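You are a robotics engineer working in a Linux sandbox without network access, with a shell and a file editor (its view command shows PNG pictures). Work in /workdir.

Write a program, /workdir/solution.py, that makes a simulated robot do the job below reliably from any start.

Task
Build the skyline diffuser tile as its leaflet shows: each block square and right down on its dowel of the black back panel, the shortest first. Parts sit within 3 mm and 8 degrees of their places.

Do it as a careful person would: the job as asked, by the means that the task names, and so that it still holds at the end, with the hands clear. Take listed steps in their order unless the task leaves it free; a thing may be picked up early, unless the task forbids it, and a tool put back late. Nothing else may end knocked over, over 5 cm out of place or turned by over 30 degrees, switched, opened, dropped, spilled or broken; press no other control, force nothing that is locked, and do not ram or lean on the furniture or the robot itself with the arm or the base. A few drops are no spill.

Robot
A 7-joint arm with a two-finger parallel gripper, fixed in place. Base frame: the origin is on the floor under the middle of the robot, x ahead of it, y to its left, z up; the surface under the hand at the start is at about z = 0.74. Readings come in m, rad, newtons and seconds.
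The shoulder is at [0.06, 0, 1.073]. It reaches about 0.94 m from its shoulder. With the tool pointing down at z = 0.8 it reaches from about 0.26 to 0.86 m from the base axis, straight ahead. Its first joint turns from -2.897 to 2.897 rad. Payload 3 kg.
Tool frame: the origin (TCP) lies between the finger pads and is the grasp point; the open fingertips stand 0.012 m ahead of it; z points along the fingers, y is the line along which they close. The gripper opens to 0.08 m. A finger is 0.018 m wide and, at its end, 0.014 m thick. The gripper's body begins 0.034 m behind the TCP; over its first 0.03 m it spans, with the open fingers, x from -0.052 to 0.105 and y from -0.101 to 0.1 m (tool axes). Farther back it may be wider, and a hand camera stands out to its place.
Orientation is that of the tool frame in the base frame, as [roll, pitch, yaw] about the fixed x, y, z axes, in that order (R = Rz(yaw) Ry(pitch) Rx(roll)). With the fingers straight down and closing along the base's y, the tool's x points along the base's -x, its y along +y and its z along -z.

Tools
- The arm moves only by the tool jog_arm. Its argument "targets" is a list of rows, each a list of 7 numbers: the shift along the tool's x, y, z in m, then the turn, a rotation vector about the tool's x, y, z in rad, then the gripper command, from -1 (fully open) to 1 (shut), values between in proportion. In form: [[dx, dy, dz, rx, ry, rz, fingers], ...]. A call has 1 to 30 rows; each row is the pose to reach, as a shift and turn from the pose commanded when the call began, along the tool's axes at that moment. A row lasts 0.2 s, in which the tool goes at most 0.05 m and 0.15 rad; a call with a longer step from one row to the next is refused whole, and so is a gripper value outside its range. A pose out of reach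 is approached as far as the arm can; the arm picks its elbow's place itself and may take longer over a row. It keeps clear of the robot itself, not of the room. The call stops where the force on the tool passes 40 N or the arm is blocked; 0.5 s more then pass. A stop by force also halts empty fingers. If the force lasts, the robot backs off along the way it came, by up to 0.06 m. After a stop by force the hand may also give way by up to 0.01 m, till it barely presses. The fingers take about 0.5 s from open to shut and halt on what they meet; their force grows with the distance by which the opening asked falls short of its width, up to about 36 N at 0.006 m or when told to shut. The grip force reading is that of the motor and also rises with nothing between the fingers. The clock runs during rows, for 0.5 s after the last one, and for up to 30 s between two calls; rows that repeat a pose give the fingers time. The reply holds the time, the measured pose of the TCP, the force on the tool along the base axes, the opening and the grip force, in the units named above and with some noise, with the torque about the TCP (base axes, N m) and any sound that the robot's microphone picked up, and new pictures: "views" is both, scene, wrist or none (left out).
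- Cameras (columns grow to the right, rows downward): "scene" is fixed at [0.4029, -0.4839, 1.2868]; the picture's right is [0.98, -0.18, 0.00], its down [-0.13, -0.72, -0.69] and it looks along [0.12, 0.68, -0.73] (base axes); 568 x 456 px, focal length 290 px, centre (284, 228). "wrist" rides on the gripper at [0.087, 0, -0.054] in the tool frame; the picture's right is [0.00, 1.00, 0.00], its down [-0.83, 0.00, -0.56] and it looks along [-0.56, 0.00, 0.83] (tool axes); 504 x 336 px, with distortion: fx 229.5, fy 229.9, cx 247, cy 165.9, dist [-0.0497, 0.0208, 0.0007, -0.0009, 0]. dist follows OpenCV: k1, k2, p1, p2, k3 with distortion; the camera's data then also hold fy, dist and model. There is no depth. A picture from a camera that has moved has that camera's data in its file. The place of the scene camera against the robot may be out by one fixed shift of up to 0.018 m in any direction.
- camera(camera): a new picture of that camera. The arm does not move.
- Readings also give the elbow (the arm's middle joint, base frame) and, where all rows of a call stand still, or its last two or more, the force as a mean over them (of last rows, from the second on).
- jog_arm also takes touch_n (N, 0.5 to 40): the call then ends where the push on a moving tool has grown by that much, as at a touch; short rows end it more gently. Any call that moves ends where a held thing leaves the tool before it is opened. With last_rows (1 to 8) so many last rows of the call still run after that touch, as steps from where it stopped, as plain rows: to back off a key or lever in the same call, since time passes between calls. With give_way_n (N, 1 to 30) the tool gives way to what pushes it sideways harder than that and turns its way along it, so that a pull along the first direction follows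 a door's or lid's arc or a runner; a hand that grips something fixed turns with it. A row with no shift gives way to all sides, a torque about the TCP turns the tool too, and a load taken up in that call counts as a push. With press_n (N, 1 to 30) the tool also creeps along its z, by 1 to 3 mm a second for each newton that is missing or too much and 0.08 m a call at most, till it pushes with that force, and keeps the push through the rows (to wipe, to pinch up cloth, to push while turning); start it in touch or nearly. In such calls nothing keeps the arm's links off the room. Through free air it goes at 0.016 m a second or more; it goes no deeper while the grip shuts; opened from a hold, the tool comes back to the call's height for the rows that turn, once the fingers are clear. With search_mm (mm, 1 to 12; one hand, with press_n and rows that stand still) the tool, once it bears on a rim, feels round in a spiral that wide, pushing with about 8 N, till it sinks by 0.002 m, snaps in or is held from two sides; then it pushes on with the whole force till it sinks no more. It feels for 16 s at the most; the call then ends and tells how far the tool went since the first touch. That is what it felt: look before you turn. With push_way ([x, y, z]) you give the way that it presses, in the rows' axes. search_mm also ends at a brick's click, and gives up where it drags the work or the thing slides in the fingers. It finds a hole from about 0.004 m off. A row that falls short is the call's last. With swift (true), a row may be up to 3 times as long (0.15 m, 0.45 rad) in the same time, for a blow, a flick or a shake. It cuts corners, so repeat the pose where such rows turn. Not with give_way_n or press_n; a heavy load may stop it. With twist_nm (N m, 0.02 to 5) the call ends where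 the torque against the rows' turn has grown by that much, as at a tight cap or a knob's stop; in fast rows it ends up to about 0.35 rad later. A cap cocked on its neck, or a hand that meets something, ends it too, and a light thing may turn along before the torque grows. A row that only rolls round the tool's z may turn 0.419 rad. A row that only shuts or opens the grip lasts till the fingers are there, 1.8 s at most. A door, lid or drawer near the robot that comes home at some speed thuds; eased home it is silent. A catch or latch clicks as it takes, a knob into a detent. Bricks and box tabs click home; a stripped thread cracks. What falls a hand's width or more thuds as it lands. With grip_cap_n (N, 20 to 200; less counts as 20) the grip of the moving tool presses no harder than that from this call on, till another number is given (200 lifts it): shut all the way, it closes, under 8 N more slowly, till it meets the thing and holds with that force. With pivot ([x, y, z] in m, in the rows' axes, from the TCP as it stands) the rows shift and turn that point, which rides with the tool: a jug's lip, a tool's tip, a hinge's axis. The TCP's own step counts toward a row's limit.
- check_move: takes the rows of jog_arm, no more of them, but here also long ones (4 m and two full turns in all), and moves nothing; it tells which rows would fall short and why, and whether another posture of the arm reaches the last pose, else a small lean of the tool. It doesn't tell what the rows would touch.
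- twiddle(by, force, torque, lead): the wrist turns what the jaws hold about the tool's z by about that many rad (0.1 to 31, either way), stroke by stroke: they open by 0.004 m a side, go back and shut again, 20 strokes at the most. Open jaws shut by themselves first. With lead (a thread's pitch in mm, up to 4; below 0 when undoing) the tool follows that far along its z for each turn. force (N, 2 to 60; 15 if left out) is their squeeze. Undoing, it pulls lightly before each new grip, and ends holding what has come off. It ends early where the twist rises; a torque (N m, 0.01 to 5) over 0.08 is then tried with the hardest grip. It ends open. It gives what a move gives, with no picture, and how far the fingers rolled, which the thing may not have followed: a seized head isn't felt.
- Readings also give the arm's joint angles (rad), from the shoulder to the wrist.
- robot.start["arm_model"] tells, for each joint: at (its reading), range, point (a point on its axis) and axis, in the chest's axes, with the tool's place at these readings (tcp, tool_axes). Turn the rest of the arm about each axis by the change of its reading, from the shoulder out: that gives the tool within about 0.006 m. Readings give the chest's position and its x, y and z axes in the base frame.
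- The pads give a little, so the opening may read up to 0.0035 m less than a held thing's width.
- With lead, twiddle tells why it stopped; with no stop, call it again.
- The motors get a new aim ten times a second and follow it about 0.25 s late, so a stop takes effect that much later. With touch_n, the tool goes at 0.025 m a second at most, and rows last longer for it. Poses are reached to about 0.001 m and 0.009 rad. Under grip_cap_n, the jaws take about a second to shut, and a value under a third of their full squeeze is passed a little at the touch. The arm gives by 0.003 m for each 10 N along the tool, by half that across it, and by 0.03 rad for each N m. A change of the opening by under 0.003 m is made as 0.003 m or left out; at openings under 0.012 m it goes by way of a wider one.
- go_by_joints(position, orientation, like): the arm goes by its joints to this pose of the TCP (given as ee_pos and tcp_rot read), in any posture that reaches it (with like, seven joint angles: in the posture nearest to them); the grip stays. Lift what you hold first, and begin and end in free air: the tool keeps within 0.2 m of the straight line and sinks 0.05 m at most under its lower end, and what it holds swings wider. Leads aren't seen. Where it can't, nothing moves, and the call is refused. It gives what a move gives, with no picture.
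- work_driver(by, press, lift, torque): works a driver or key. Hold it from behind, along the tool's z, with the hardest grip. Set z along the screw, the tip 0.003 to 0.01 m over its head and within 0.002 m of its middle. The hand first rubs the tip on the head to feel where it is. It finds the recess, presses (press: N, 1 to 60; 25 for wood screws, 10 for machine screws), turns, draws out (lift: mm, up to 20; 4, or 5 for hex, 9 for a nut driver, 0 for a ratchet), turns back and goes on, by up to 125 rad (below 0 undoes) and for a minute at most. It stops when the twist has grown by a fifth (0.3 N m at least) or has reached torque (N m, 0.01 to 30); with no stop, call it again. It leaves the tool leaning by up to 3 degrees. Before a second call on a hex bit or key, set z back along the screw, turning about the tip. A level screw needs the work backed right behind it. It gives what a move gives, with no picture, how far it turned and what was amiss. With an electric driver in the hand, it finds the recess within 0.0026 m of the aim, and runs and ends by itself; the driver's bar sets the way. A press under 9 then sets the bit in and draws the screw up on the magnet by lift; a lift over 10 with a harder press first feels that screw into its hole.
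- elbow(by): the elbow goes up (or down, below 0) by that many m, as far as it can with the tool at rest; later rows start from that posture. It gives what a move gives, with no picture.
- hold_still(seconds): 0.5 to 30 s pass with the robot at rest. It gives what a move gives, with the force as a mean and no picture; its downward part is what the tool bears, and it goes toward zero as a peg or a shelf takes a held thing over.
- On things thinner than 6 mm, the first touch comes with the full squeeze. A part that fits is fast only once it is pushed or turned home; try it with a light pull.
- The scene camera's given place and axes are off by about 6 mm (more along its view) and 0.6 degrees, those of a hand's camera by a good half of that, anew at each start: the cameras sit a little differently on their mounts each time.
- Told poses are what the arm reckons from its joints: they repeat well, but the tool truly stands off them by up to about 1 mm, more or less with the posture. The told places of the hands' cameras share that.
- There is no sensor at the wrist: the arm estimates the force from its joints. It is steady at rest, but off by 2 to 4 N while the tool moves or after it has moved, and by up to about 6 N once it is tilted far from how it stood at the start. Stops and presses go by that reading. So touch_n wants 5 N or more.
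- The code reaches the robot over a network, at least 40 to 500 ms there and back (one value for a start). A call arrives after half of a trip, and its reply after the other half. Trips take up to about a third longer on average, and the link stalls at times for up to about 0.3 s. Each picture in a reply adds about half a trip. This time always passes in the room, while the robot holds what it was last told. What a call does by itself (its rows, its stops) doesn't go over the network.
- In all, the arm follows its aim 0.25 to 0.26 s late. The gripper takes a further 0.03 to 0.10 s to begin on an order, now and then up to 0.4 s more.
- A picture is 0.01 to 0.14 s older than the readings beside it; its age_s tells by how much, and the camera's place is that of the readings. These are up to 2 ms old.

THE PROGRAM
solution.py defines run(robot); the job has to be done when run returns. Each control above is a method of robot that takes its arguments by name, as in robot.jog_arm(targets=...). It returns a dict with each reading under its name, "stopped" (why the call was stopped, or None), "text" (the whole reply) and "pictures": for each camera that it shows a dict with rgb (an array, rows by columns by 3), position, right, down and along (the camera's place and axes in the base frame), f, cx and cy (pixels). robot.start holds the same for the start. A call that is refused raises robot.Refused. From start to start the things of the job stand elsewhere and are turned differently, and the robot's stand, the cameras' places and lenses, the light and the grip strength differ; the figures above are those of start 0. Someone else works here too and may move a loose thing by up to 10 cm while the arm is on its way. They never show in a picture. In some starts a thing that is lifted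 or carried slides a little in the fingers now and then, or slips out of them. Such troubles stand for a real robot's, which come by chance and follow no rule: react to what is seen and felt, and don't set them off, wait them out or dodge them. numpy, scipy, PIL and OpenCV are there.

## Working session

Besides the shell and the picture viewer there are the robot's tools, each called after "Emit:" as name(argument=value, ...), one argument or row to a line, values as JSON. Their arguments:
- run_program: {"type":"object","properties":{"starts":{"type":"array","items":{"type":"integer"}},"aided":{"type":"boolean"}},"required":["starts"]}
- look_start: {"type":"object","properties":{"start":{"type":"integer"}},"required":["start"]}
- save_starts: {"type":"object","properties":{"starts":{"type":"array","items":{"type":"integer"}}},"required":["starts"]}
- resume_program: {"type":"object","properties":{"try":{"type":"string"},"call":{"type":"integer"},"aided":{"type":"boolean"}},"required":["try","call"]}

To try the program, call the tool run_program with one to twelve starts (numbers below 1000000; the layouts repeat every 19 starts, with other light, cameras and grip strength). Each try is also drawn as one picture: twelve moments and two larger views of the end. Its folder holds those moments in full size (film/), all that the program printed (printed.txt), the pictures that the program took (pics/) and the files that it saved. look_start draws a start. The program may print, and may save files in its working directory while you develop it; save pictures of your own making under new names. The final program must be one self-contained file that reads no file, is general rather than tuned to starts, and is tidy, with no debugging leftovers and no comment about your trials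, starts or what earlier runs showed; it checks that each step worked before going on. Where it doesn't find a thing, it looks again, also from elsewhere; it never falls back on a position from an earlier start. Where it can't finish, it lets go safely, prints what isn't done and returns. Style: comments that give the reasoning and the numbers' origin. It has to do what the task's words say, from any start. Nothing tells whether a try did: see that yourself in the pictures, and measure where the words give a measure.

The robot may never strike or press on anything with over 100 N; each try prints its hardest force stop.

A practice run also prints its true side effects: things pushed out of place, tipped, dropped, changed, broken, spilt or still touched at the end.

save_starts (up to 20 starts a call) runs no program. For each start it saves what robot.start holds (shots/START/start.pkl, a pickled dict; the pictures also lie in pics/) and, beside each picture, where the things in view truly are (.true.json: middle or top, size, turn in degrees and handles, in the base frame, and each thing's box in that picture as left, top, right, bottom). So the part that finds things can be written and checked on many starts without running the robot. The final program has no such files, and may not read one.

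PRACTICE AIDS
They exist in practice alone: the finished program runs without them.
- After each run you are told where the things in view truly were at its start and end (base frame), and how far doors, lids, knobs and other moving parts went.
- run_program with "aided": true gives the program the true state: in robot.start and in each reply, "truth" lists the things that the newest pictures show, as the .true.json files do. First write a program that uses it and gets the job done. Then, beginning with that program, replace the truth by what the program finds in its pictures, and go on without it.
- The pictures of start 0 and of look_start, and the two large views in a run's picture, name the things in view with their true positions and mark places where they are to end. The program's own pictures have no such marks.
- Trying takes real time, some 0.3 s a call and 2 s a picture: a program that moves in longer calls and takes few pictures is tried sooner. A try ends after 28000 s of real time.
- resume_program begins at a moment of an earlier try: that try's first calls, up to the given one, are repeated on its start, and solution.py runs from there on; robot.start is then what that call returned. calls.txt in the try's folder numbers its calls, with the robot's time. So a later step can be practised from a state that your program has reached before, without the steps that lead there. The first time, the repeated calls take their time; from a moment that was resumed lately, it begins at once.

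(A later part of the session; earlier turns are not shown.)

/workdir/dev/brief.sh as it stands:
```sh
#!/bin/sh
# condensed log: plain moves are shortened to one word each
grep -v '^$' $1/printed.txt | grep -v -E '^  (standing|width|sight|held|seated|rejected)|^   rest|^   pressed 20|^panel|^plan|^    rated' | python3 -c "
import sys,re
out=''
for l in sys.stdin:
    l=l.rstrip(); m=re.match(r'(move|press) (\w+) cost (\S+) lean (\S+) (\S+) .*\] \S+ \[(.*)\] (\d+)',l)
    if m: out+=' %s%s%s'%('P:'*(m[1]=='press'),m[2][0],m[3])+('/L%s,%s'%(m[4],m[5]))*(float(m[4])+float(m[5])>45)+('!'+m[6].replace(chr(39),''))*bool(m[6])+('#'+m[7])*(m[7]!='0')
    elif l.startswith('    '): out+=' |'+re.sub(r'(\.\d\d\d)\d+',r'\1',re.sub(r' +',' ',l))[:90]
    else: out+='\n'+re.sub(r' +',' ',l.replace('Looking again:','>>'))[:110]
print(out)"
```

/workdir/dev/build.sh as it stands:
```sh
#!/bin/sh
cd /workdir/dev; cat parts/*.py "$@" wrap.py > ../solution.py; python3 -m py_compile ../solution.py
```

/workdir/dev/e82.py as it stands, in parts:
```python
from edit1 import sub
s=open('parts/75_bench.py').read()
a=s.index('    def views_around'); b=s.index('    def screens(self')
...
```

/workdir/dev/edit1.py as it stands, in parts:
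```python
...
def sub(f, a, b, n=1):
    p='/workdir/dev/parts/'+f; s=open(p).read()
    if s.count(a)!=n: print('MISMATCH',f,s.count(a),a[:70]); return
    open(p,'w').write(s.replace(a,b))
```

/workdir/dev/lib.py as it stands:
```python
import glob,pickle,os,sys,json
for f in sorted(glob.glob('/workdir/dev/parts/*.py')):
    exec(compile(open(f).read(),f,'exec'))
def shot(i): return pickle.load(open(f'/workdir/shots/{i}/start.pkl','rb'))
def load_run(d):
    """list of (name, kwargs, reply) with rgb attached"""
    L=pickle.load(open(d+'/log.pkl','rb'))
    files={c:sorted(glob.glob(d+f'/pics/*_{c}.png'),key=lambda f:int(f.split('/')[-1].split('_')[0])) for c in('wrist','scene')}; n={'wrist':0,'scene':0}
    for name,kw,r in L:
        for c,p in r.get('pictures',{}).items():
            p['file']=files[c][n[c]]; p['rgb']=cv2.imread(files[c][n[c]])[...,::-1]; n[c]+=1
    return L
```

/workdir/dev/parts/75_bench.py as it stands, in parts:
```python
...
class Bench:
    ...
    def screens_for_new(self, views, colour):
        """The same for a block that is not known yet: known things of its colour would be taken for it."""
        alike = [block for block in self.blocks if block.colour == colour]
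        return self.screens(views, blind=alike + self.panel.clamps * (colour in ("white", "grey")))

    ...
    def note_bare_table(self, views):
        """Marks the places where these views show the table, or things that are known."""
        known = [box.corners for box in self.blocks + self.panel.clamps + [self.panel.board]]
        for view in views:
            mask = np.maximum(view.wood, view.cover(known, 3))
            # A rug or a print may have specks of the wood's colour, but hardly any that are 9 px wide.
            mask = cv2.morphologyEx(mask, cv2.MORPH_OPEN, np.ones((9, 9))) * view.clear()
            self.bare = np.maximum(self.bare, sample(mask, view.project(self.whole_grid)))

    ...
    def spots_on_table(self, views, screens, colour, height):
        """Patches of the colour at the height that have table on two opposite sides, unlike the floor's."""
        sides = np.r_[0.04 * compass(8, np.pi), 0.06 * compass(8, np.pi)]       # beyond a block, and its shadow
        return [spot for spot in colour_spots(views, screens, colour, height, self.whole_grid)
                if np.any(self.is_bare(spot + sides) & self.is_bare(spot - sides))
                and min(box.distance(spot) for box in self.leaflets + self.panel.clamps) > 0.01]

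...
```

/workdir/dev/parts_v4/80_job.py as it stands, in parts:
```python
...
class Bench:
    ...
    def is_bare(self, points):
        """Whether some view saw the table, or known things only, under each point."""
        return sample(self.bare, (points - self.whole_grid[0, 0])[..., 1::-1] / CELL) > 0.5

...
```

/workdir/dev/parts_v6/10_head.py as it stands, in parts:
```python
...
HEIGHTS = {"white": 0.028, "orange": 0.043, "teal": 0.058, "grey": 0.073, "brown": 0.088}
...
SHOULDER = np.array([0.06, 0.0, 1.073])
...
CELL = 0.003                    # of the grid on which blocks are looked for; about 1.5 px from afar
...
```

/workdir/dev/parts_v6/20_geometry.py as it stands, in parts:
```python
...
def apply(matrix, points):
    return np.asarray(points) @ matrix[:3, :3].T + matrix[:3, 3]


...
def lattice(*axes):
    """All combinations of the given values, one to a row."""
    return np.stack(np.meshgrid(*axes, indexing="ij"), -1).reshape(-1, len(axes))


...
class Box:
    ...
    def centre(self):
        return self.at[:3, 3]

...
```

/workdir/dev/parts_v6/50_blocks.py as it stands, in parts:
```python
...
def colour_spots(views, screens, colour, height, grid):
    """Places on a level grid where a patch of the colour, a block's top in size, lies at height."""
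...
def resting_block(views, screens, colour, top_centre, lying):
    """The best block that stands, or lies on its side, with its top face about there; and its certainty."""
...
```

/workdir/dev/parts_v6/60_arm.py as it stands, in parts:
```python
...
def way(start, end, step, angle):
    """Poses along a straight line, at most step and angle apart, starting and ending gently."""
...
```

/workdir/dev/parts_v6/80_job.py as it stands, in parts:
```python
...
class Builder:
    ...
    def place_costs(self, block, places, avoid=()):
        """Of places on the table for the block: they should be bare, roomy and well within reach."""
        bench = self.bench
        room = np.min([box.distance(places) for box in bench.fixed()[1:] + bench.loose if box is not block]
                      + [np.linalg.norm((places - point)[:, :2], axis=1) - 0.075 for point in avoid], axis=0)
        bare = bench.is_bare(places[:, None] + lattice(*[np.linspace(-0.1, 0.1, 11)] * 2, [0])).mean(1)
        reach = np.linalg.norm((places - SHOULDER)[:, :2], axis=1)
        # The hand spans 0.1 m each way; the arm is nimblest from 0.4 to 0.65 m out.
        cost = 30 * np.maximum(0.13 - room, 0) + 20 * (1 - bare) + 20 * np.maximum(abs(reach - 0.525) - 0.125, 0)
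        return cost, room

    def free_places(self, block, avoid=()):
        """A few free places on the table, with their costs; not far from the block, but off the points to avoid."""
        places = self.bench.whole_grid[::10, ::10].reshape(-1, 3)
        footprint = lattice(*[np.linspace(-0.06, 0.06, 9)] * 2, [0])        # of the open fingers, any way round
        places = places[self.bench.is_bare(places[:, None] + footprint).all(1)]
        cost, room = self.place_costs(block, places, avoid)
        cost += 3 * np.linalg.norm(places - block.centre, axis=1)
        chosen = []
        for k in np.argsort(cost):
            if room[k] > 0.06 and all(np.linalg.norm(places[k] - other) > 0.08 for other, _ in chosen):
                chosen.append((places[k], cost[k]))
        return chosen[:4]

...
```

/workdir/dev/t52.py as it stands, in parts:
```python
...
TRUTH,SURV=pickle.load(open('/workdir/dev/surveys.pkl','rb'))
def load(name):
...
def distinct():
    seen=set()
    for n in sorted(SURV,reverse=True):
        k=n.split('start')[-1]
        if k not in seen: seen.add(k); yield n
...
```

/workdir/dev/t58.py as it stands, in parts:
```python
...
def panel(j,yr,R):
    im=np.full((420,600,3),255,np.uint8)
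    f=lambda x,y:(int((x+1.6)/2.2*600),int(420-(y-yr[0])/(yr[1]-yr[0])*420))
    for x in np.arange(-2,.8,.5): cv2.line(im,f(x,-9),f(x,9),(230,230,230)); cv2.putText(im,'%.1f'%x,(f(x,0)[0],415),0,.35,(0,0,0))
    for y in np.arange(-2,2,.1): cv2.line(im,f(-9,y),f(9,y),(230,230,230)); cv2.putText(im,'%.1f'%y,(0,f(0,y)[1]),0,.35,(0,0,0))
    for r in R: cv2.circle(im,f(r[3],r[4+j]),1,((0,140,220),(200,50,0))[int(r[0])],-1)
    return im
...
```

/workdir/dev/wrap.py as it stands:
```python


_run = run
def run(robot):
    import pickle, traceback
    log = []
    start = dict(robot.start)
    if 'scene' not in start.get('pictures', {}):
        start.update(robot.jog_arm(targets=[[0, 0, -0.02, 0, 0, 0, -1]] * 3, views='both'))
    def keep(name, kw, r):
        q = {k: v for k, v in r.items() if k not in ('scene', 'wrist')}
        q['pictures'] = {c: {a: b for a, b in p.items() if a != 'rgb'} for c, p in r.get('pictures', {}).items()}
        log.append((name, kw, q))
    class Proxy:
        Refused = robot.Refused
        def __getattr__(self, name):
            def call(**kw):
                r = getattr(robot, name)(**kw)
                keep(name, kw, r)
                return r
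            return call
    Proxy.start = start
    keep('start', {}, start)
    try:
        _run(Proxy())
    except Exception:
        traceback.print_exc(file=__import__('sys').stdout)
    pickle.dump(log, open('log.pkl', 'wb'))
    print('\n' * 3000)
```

```bash
cd /workdir/dev; export OMP_NUM_THREADS=1 OPENBLAS_NUM_THREADS=1; cat > e83.py <<'E'
from edit1 import sub
sub('80_job.py','''        bare = bench.is_bare(places[:, None] + lattice(*[np.linspace(-0.1, 0.1, 11)] * 2, [0])).mean(1)
        reach = np.linalg.norm((places - SHOULDER)[:, :2], axis=1)
        # The hand spans 0.1 m each way; the arm is nimblest from 0.4 to 0.65 m out.
        cost = 30 * np.maximum(0.13 - room, 0) + 20 * (1 - bare) + 20 * np.maximum(abs(reach - 0.525) - 0.125, 0)
        return cost, room
''','''        # The hand spans 0.1 m each way. A block that is dropped may tumble nearly twice as far.
        square = lattice(*[np.linspace(-1, 1, 11)] * 2, [0])
        unsafe = sum(1 - bench.is_bare(places[:, None] + span * square).mean(1) for span in (0.1, 0.18))
        # The arm is nimblest from 0.4 to 0.65 m out.
        awkward = np.maximum(abs(np.linalg.norm((places - SHOULDER)[:, :2], axis=1) - 0.525) - 0.125, 0)
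        return 30 * np.maximum(0.13 - room, 0) + 15 * unsafe + 20 * awkward, room
''')
sub('80_job.py','cost += 3 * np.linalg.norm(places - block.centre, axis=1)','cost += 5 * np.linalg.norm(places - block.centre, axis=1)')
E
python3 e83.py; time python3 t76.py 38
```

```text
19 layouts, ok 38 of 38, extra moves 2.08, edge distance pct [0.08 0.12 0.15 0.19], <0.13: 0.17, carry mean 0.23 max 0.65
real	2m10.775s
user	2m10.350s
sys	0m0.169s
```

```bash
cd /workdir/dev; export OMP_NUM_THREADS=1 OPENBLAS_NUM_THREADS=1; head -30 t55.py; cat sum55.py; head -30 t64.py
```

```text
# recall of standing blocks + other leaflet, on all cached surveys
from t52 import *
import io,contextlib
names=list(distinct())[int(sys.argv[1])::2]
out=[]
for n in names:
    b,V,T=load(n); good=[];bad=[]
    for c in HEIGHTS:
        sc=b.screens_for_new(V,c); best={}
        b.note_bare_table(V); spots=b.spots_on_table(V,sc,c,HEIGHTS[c])[:20]
        for k,s in enumerate(spots):
            if min(box.distance(s) for box in b.leaflets + b.panel.clamps) <= 0.01: continue
            bl,sure=resting_block(V,sc,c,s,False)
            m=[i for i,t in enumerate(T) if t.colour==c and np.linalg.norm(t.centre-bl.centre)<.006]
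            if m: best[m[0]]=max(best.get(m[0],(0,0)),(round(sure,2),k))
            else: bad.append((round(sure,2),c,bl.centre.round(2)[:2].tolist(),any(t.distance(bl.centre)<.015 for t in T)))
        good+=[(*best.get(i,(0,99)),c) for i,t in enumerate(T) if t.colour==c]
    out.append((n,good,bad))
pickle.dump(out,open('/tmp/r55_%s.pkl'%sys.argv[1],'wb'))
import pickle,numpy as np
O=pickle.load(open('/tmp/r55_0.pkl','rb'))+pickle.load(open('/tmp/r55_1.pkl','rb'))
G=sorted((float(g[0]),g[1],g[2],n.split('start')[-1]) for n,good,bad in O for g in good)
print(len(O),'true pct',np.percentile([g[0] for g in G],[2,5,10,25,50]),'lowest',G[:16])
print('rank',sorted(g[1] for g in G)[-25:])
for over in(True,False):
    B=sorted(((float(b[0]),b[1],b[2],n.split('start')[-1]) for n,good,bad in O for b in bad if b[3]==over),reverse=True)
    print('false, on a block' if over else 'false, elsewhere',B[:7])
from t52 import *
S=pickle.load(open('searches.pkl','rb')); part=int(sys.argv[1]); cache={}
for n,i,seq,T in S[part::2]:
    if n not in cache:
        b,V,T0=load(n); b.loose=T0; b.leaflets+=other_leaflets(V[-1],b.panel,T0+b.leaflets); b.note_bare_table(V); cache={n:(b,V,b.bare)}
    b,V,b.bare=cache[n]
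    views=[View(r,mount=V[0].mount,reference=V[0].reference) for r in seq]
    up=[t for t in T if t['tilt']<5]; fallen=[t for t in T if t['tilt']>20]
    b.loose=[block_at(t['name'].split()[0],pose(t['centre'],turn(np.radians(t['yaw'])*UP))) for t in up]
    b.note_bare_table(views)
    for t in fallen:
        c=t['name'].split()[0]; b.missing=lambda x:x==c
        sp=[s for _,s in b.unexplained_spots(views)]
        d=[np.linalg.norm((s-t['centre'])[:2]) for s in sp]; k=[j for j,x in enumerate(d) if x<.05]
        print(n[1:3]+n[9:],i,c,'rank',k[0] if k else 'NONE','of',len(sp),'d %.0f'%(1000*d[k[0]]) if k else '',apply(np.linalg.inv(b.panel.at),t['centre']).round(2).tolist(),t['tilt'],'| false',[apply(np.linalg.inv(b.panel.at),s).round(2)[:2].tolist() for s,x in zip(sp,d) if x>.05][:3])
```

```bash
cd /workdir/dev; export OMP_NUM_THREADS=1 OPENBLAS_NUM_THREADS=1; echo before; python3 sum55.py | cut -c1-600; (python3 t55.py 0 & python3 t55.py 1; wait); echo after; python3 sum55.py | cut -c1-600
```

```text
before
56 true pct [0.5618 0.62   0.68   0.75   0.82  ] lowest [(0.0, 99, 'brown', '19'), (0.0, 99, 'orange', '19'), (0.0, 99, 'white', '19'), (0.0, 99, 'white', '19'), (0.34, 0, 'white', '1015'), (0.34, 0, 'white', '2003'), (0.48, 1, 'white', '17'), (0.52, 2, 'white', '2001'), (0.55, 1, 'white', '2'), (0.55, 2, 'white', '1'), (0.55, 6, 'grey', '18'), (0.56, 0, 'white', '1009'), (0.57, 0, 'white', '2009'), (0.57, 1, 'white', '26'), (0.57, 8, 'grey', '2007'), (0.59, 0, 'white', '2004')]
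rank [6, 6, 6, 6, 6, 6, 6, 7, 7, 7, 8, 8, 8, 8, 8, 8, 9, 10, 13, 14, 15, 99, 99, 99, 99]
false, on a block [(0.16, 'white', [0.16, 0.48], '26'), (0.16, 'teal', [0.58, 0.25], '47'), (0.14, 'teal', [0.58, 0.25], '9'), (0.12, 'white', [0.34, 0.39], '2'), (0.12, 'teal', [0.65, 0.3], '45'), (0.11, 'white', [0.34, 0.39], '21'), (0.11, 'teal', [0.54, -0.15], '4')]
false, elsewhere [(0.46, 'orange', [0.79, -0.41], '19'), (0.31, 'white', [0.71, -0.01], '19'), (0.22, 'white', [0.07, 0.41], '2001'), (0.22, 'brown', [0.56, -0.6], '19'), (0.22, 'brown', [0.56, -0.6], '19'), (0.21, 'white', [0.67, 0.07], '19'), (0.2, 'grey', [0.63, 0.64], '1016')]
after
56 true pct [0.56 0.62 0.67 0.75 0.82] lowest [(0.0, 99, 'brown', '1011'), (0.0, 99, 'orange', '19'), (0.0, 99, 'white', '19'), (0.0, 99, 'white', '19'), (0.34, 0, 'white', '2003'), (0.35, 0, 'white', '1015'), (0.48, 1, 'white', '17'), (0.52, 2, 'white', '2001'), (0.54, 1, 'white', '2'), (0.55, 8, 'grey', '2007'), (0.55, 10, 'grey', '18'), (0.56, 0, 'white', '1009'), (0.56, 1, 'white', '1'), (0.58, 0, 'white', '2009'), (0.58, 1, 'white', '26'), (0.58, 2, 'white', '1012')]
rank [5, 5, 5, 6, 6, 6, 6, 6, 7, 7, 7, 7, 7, 8, 9, 9, 10, 10, 10, 13, 15, 99, 99, 99, 99]
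false, on a block [(0.18, 'teal', [0.58, 0.25], '28'), (0.17, 'teal', [0.58, 0.25], '47'), (0.15, 'grey', [0.31, 0.38], '1009'), (0.14, 'teal', [0.58, 0.25], '9'), (0.12, 'teal', [0.65, 0.3], '45'), (0.12, 'teal', [0.55, -0.31], '50'), (0.12, 'teal', [0.54, -0.14], '42')]
false, elsewhere [(0.48, 'white', [0.67, 0.07], '19'), (0.46, 'orange', [0.79, -0.41], '19'), (0.31, 'white', [0.71, -0.01], '19'), (0.23, 'white', [0.07, 0.41], '2001'), (0.21, 'brown', [0.56, -0.6], '19'), (0.21, 'brown', [0.56, -0.6], '19'), (0.2, 'grey', [0.63, 0.64], '1016')]
```

```bash
cd /workdir/dev; export OMP_NUM_THREADS=1 OPENBLAS_NUM_THREADS=1; (python3 t64.py 0 > /tmp/a0 & python3 t64.py 1 > /tmp/a1; wait); cat /tmp/a0 /tmp/a1 | awk '{print $5}' | sort | uniq -c; grep -h NONE /tmp/a0 /tmp/a1 | cut -c1-150
```

```text
    207 0
      4 1
```

```bash
cd /workdir/dev; export OMP_NUM_THREADS=1 OPENBLAS_NUM_THREADS=1; cat > t77.py <<'E'
from t52 import *
out=[]
for key in ('start1011','start19'):
    n=[n for n in distinct() if n.endswith(key)][0]
    b,V,T=load(n); b.note_bare_table(V)
    print(n,SURV[n]['lay'],[apply(np.linalg.inv(b.panel.at),t.centre).round(2).tolist() for t in T if t.colour=='brown'])
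    out+=[V[1].rgb[...,::-1].astype(np.uint8),cv2.resize((np.dstack([b.bare]*3)*255).astype(np.uint8)[::-1,::-1],(336,336)),(np.dstack([V[1].wood]*3)*255).astype(np.uint8)]
cv2.imwrite('/tmp/o.png',np.vstack([np.hstack(out[:3]),np.hstack(out[3:])]))
E
python3 t77.py
```

```text
020_start1011 4 [[0.13, -0.12, 0.03], [-0.03, 0.14, 0.03]]
015_start19 0 [[0.13, -0.13, 0.03], [-0.07, 0.18, 0.03]]
```

View /tmp/o.png

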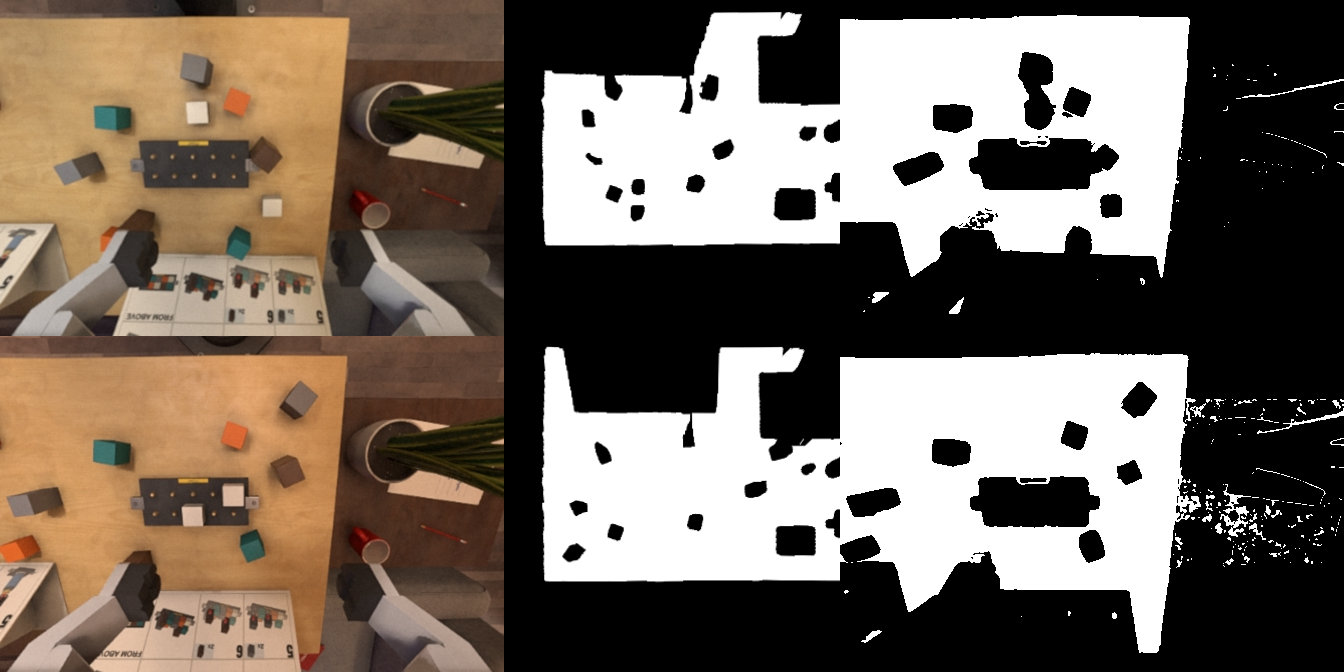

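```bash
cd /workdir/dev; export OMP_NUM_THREADS=1 OPENBLAS_NUM_THREADS=1; grep -n "def colour_spots" -A28 parts/50_blocks.py; grep -n "def resting_block" -A26 parts/50_blocks.py; cat > t77.py <<'E'
from t52 import *
n=[n for n in distinct() if n.endswith('start1011')][0]
b,V,T=load(n); b.note_bare_table(V); c='brown'
sc=b.screens_for_new(V,c); t=[t for t in T if t.colour==c]
print([x.centre.round(3) for x in t])
for s in b.spots_on_table(V,sc,c,HEIGHTS[c]):
    bl,sure=resting_block(V,sc,c,s,False); print(s.round(3),bl.centre.round(3),round(sure,2))
print([s.round(3) for s in colour_spots(V,sc,c,HEIGHTS[c],b.whole_grid) if np.linalg.norm((s-t[0].centre)[:2])<.06])
E
python3 t77.py
```

```text
135:def colour_spots(views, screens, colour, height, grid):
136-    """Places on a level grid where a patch of the colour, a block's top in size, lies at height."""
137-    points = grid + UP * height
138-    agreed = colour_votes(views, screens, colour, 1, points, 1)
139-    # Less the surroundings, so that wide areas of paper or floor do not count.
140-    score = cv2.blur(agreed, (round(0.024 / CELL),) * 2) - cv2.blur(agreed, (round(0.09 / CELL),) * 2)
141-    peaks = np.argwhere((score == maximum_filter(score, round(0.04 / CELL))) & (score > 0.12))
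142-    return [points[tuple(peak)] for peak in sorted(peaks, key=lambda peak: -score[tuple(peak)])]
143-
144-
145-def resting_block(views, screens, colour, top_centre, lying):
146-    """The best block that stands, or lies on its side, with its top face about there; and its certainty."""
147-    height = SIDE if lying else HEIGHTS[colour]
148-    at = pose(top_centre - UP * height / 2, turn([0, np.pi / 2 * lying, 0]))
149-    # The sides of a block draw the patch of colour aside, by up to half its width. The steps lie
150-    # within the fit's reach.
151-    ticks = np.arange(-6, 7) * CELL
152-    yaws = np.radians(np.arange(0, 180 if lying else 90, 7.5))
153-    block = best_pose(views, screens, colour, variations(at, lattice(ticks, ticks, [0]), lattice([0], [0], yaws)))
154-    block, share = fit_block(views, screens, block, [0.005, 0.005, 0, 0, 0, 0.1])
155-    return block, certainty(views, screens, block, share)
156-
157-
158-def tumbled_blocks(views, screens, colour, grid, solids):
159-    """The best blocks in any pose over the grid, with their certainties. For one that leans on something.
160-
161-    Random poses are drawn where all the views show the colour. Those that explain the most, and
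162-    keep out of the solids, are varied less and less, as in breeding.
163-    """
145:def resting_block(views, screens, colour, top_centre, lying):
146-    """The best block that stands, or lies on its side, with its top face about there; and its certainty."""
147-    height = SIDE if lying else HEIGHTS[colour]
148-    at = pose(top_centre - UP * height / 2, turn([0, np.pi / 2 * lying, 0]))
149-    # The sides of a block draw the patch of colour aside, by up to half its width. The steps lie
150-    # within the fit's reach.
151-    ticks = np.arange(-6, 7) * CELL
152-    yaws = np.radians(np.arange(0, 180 if lying else 90, 7.5))
153-    block = best_pose(views, screens, colour, variations(at, lattice(ticks, ticks, [0]), lattice([0], [0], yaws)))
154-    block, share = fit_block(views, screens, block, [0.005, 0.005, 0, 0, 0, 0.1])
155-    return block, certainty(views, screens, block, share)
156-
157-
158-def tumbled_blocks(views, screens, colour, grid, solids):
159-    """The best blocks in any pose over the grid, with their certainties. For one that leans on something.
160-
161-    Random poses are drawn where all the views show the colour. Those that explain the most, and
162-    keep out of the solids, are varied less and less, as in breeding.
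163-    """
164-    points = grid[::2, ::2, None] + np.outer(np.arange(0, 0.14, 2 * CELL), UP)      # up to one on top of the tile
165-    agreed = colour_votes(views, screens, colour, 0.5, points, 0.75 * len(views))
166-    odds = np.maximum(uniform_filter(agreed ** 2, 4).astype(float).ravel(), 1e-6) ** 4
167-    random = np.random.default_rng(0)
168-    poses = np.tile(np.eye(4), (4000, 1, 1))
169-    poses[:, :3, :3] = Rotation.from_quat(random.normal(size=(4000, 4))).as_matrix()
170-    poses[:, :3, 3] = random.choice(points.reshape(-1, 3), 4000, p=odds / odds.sum())
171-    poses[:, 2, 3] -= random.uniform(0, HEIGHTS[colour] / 2, 4000)      # the colour shows best on top
[array([ 0.668, -0.039,  0.784]), array([0.508, 0.228, 0.784])]
[0.509 0.234 0.828] [0.508 0.228 0.784] 0.78
[ 0.287 -0.441  0.828] [ 0.272 -0.433  0.784] 0.01
[0.383 0.363 0.828] [0.379 0.369 0.784] 0.01
[0.284 0.267 0.828] [0.27  0.249 0.784] 0.0
[ 0.287 -0.396  0.828] [ 0.275 -0.413  0.784] 0.0
[ 0.809 -0.252  0.828] [ 0.816 -0.256  0.784] 0.01
[0.521 0.366 0.828] [0.5   0.369 0.784] 0.01
[ 0.641 -0.039  0.828] [ 0.663 -0.043  0.784] 0.06
[0.635 0.372 0.828] [0.635 0.392 0.784] 0.03
[ 0.815 -0.081  0.828] [ 0.806 -0.081  0.784] 0.02
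[ 0.287 -0.321  0.828] [ 0.273 -0.337  0.784] 0.0
[ 0.566 -0.36   0.828] [ 0.56  -0.366  0.784] 0.02
[0.683 0.105 0.828] [0.693 0.125 0.784] 0.01
[0.284 0.132 0.828] [0.273 0.128 0.784] 0.0
[0.287 0.03  0.828] [0.276 0.02  0.784] 0.0
[ 0.434 -0.336  0.828] [ 0.435 -0.327  0.784] 0.03
[0.284 0.075 0.828] [0.27  0.088 0.784] 0.01
[ 0.434 -0.279  0.828] [ 0.438 -0.291  0.784] 0.0
[ 0.596 -0.405  0.828] [ 0.596 -0.396  0.784] 0.03
[ 0.431 -0.495  0.828] [ 0.415 -0.486  0.784] 0.09
[ 0.431 -0.492  0.828] [ 0.415 -0.486  0.784] 0.09
[ 0.284 -0.144  0.828] [ 0.275 -0.152  0.784] 0.0
[ 0.851 -0.189  0.828] [ 0.839 -0.21   0.784] 0.01
[ 0.374 -0.255  0.828] [ 0.377 -0.254  0.784] 0.01
[ 0.545 -0.078  0.828] [ 0.527 -0.088  0.784] 0.0
[0.383 0.324 0.828] [0.38  0.33  0.784] 0.0
[0.764 0.303 0.828] [0.774 0.308 0.784] 0.02
[ 0.704 -0.288  0.828] [ 0.706 -0.276  0.784] 0.01
[ 0.47  -0.012  0.828] [ 0.485 -0.023  0.784] 0.01
[0.542 0.324 0.828] [0.56  0.336 0.784] 0.01
[0.752 0.213 0.828] [0.749 0.198 0.784] 0.03
[0.695 0.213 0.828] [0.715 0.218 0.784] 0.02
[ 0.341 -0.312  0.828] [ 0.335 -0.314  0.784] 0.0
[0.572 0.081 0.828] [0.581 0.068 0.784] 0.01
[ 0.41  -0.393  0.828] [ 0.408 -0.38   0.784] 0.01
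[ 0.287 -0.207  0.828] [ 0.273 -0.211  0.784] 0.0
[0.767 0.27  0.828] [0.788 0.285 0.784] 0.02
[0.638 0.306 0.828] [0.63  0.317 0.784] 0.01
[0.59  0.174 0.828] [0.598 0.185 0.784] 0.0
[0.443 0.135 0.828] [0.44  0.116 0.784] 0.03
[ 0.584 -0.48   0.828] [ 0.594 -0.478  0.784] 0.05
[array([ 0.641, -0.039,  0.828])]
```

```bash
cd /workdir/dev; export OMP_NUM_THREADS=1 OPENBLAS_NUM_THREADS=1; cat > e84.py <<'E'
from edit1 import sub
sub('50_blocks.py','''    # The sides of a block draw the patch of colour aside, by up to half its width. The steps lie
    # within the fit's reach.
    ticks = np.arange(-6, 7) * CELL
''','''    # If the top is glossy, the patch of colour may lie on a side instead: up to half a diagonal away.
    # The steps lie within the fit's reach.
    ticks = np.arange(-9, 10) * CELL
''')
sub('75_bench.py','# A rug or a print may have specks','# Other furniture or a print may have specks')
E
python3 e84.py; time (python3 t55.py 0 & python3 t55.py 1; wait); python3 sum55.py | cut -c1-500; head -12 t31.py; cat sum31.py
```

```text
Still running in the background as job /tmp/bash_jobs.1000/fd08ed4d8cac (pid 9532).
```

```bash
cat /tmp/bash_jobs.1000/fd08ed4d8cac/stdout /tmp/bash_jobs.1000/fd08ed4d8cac/stderr
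```

```text
56 true pct [0.5636 0.62   0.67   0.75   0.82  ] lowest [(0.0, 99, 'orange', '19'), (0.0, 99, 'white', '19'), (0.0, 99, 'white', '19'), (0.34, 0, 'white', '2003'), (0.35, 0, 'white', '1015'), (0.48, 1, 'white', '17'), (0.52, 2, 'white', '2001'), (0.54, 1, 'white', '2'), (0.55, 8, 'grey', '2007'), (0.55, 10, 'grey', '18'), (0.56, 0, 'white', '1009'), (0.56, 1, 'white', '1'), (0.58, 0, 'white', '2009'), (0.58, 1, 'white', '26'), (0.58, 2, 'white', '1012'), (0.59, 0, 'white', '2004')]
rank [5, 5, 5, 6, 6, 6, 6, 7, 7, 7, 7, 7, 7, 8, 8, 9, 9, 10, 10, 10, 13, 15, 99, 99, 99]
false, on a block [(0.18, 'teal', [0.58, 0.25], '28'), (0.17, 'teal', [0.58, 0.25], '47'), (0.15, 'white', [0.16, 0.48], '26'), (0.15, 'grey', [0.31, 0.38], '1009'), (0.14, 'teal', [0.58, 0.25], '9'), (0.12, 'teal', [0.65, 0.3], '45'), (0.12, 'teal', [0.55, -0.31], '50')]
false, elsewhere [(0.48, 'white', [0.67, 0.07], '19'), (0.46, 'orange', [0.79, -0.41], '19'), (0.31, 'white', [0.71, -0.01], '19'), (0.22, 'grey', [0.22, 0.26], '1020'), (0.21, 'brown', [0.56, -0.6], '19'), (0.21, 'brown', [0.56, -0.6], '19'), (0.2, 'grey', [0.63, 0.64], '1016')]
from cs import *
C=cases(); part=int(sys.argv[1]); N=int(sys.argv[2])
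for k,c in list(enumerate(C))[part::N]:
    b,views=setup(c); t=time.time()
    with contextlib.redirect_stdout(io.StringIO()): blk,s=b.locate(views,c['colour'],c['spot'])
    old=Box(*c['found']) if c['found'] else None
    d=(np.linalg.norm(old.centre-blk.centre)*1000, np.degrees(np.arccos(min(1,abs(old.axes[:,2]@blk.axes[:,2]))))) if old and blk else (-1,-1)
    kind='same' if c['sure']>=SURE and s>=SURE and d[0]<2.5 and d[1]<3 else 'none' if c['sure']<SURE and s<SURE else 'DIFF'
    print(kind,k,c['run'][-4:],c['call'],c['colour'],c['spot'],len(views),'old %.2f new %.2f d %.1f %.0f'%(c['sure'],s,*d),blk.centre if blk else None,'%.1f'%(time.time()-t),flush=True)
import sys,re,numpy as np
R={'same':[],'none':[]}
for l in sys.stdin:
    if l[:4] in R: R[l[:4]].append([float(x) for x in re.search(r'old (\S+) new (\S+) d (\S+)',l).groups()])
for k,v in R.items(): v=np.array(v); print(k,len(v),np.percentile(v,[0,10,50,90,100],axis=0).round(2).T.tolist())

real	11m1.339s
user	20m24.807s
sys	1m20.483s
```

```bash
cd /workdir/dev; cp -r parts parts_v7; ./build.sh; python3 -c "import ast;ast.parse(open('/workdir/solution.py').read())"; cat judge.py | head -30
```

```text
# prints, per run folder, the condensed log
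import sys,subprocess
for d in sys.argv[1:]:
    print('==',d); print(subprocess.run(['/workdir/dev/brief.sh',d],capture_output=True,text=True).stdout)
```

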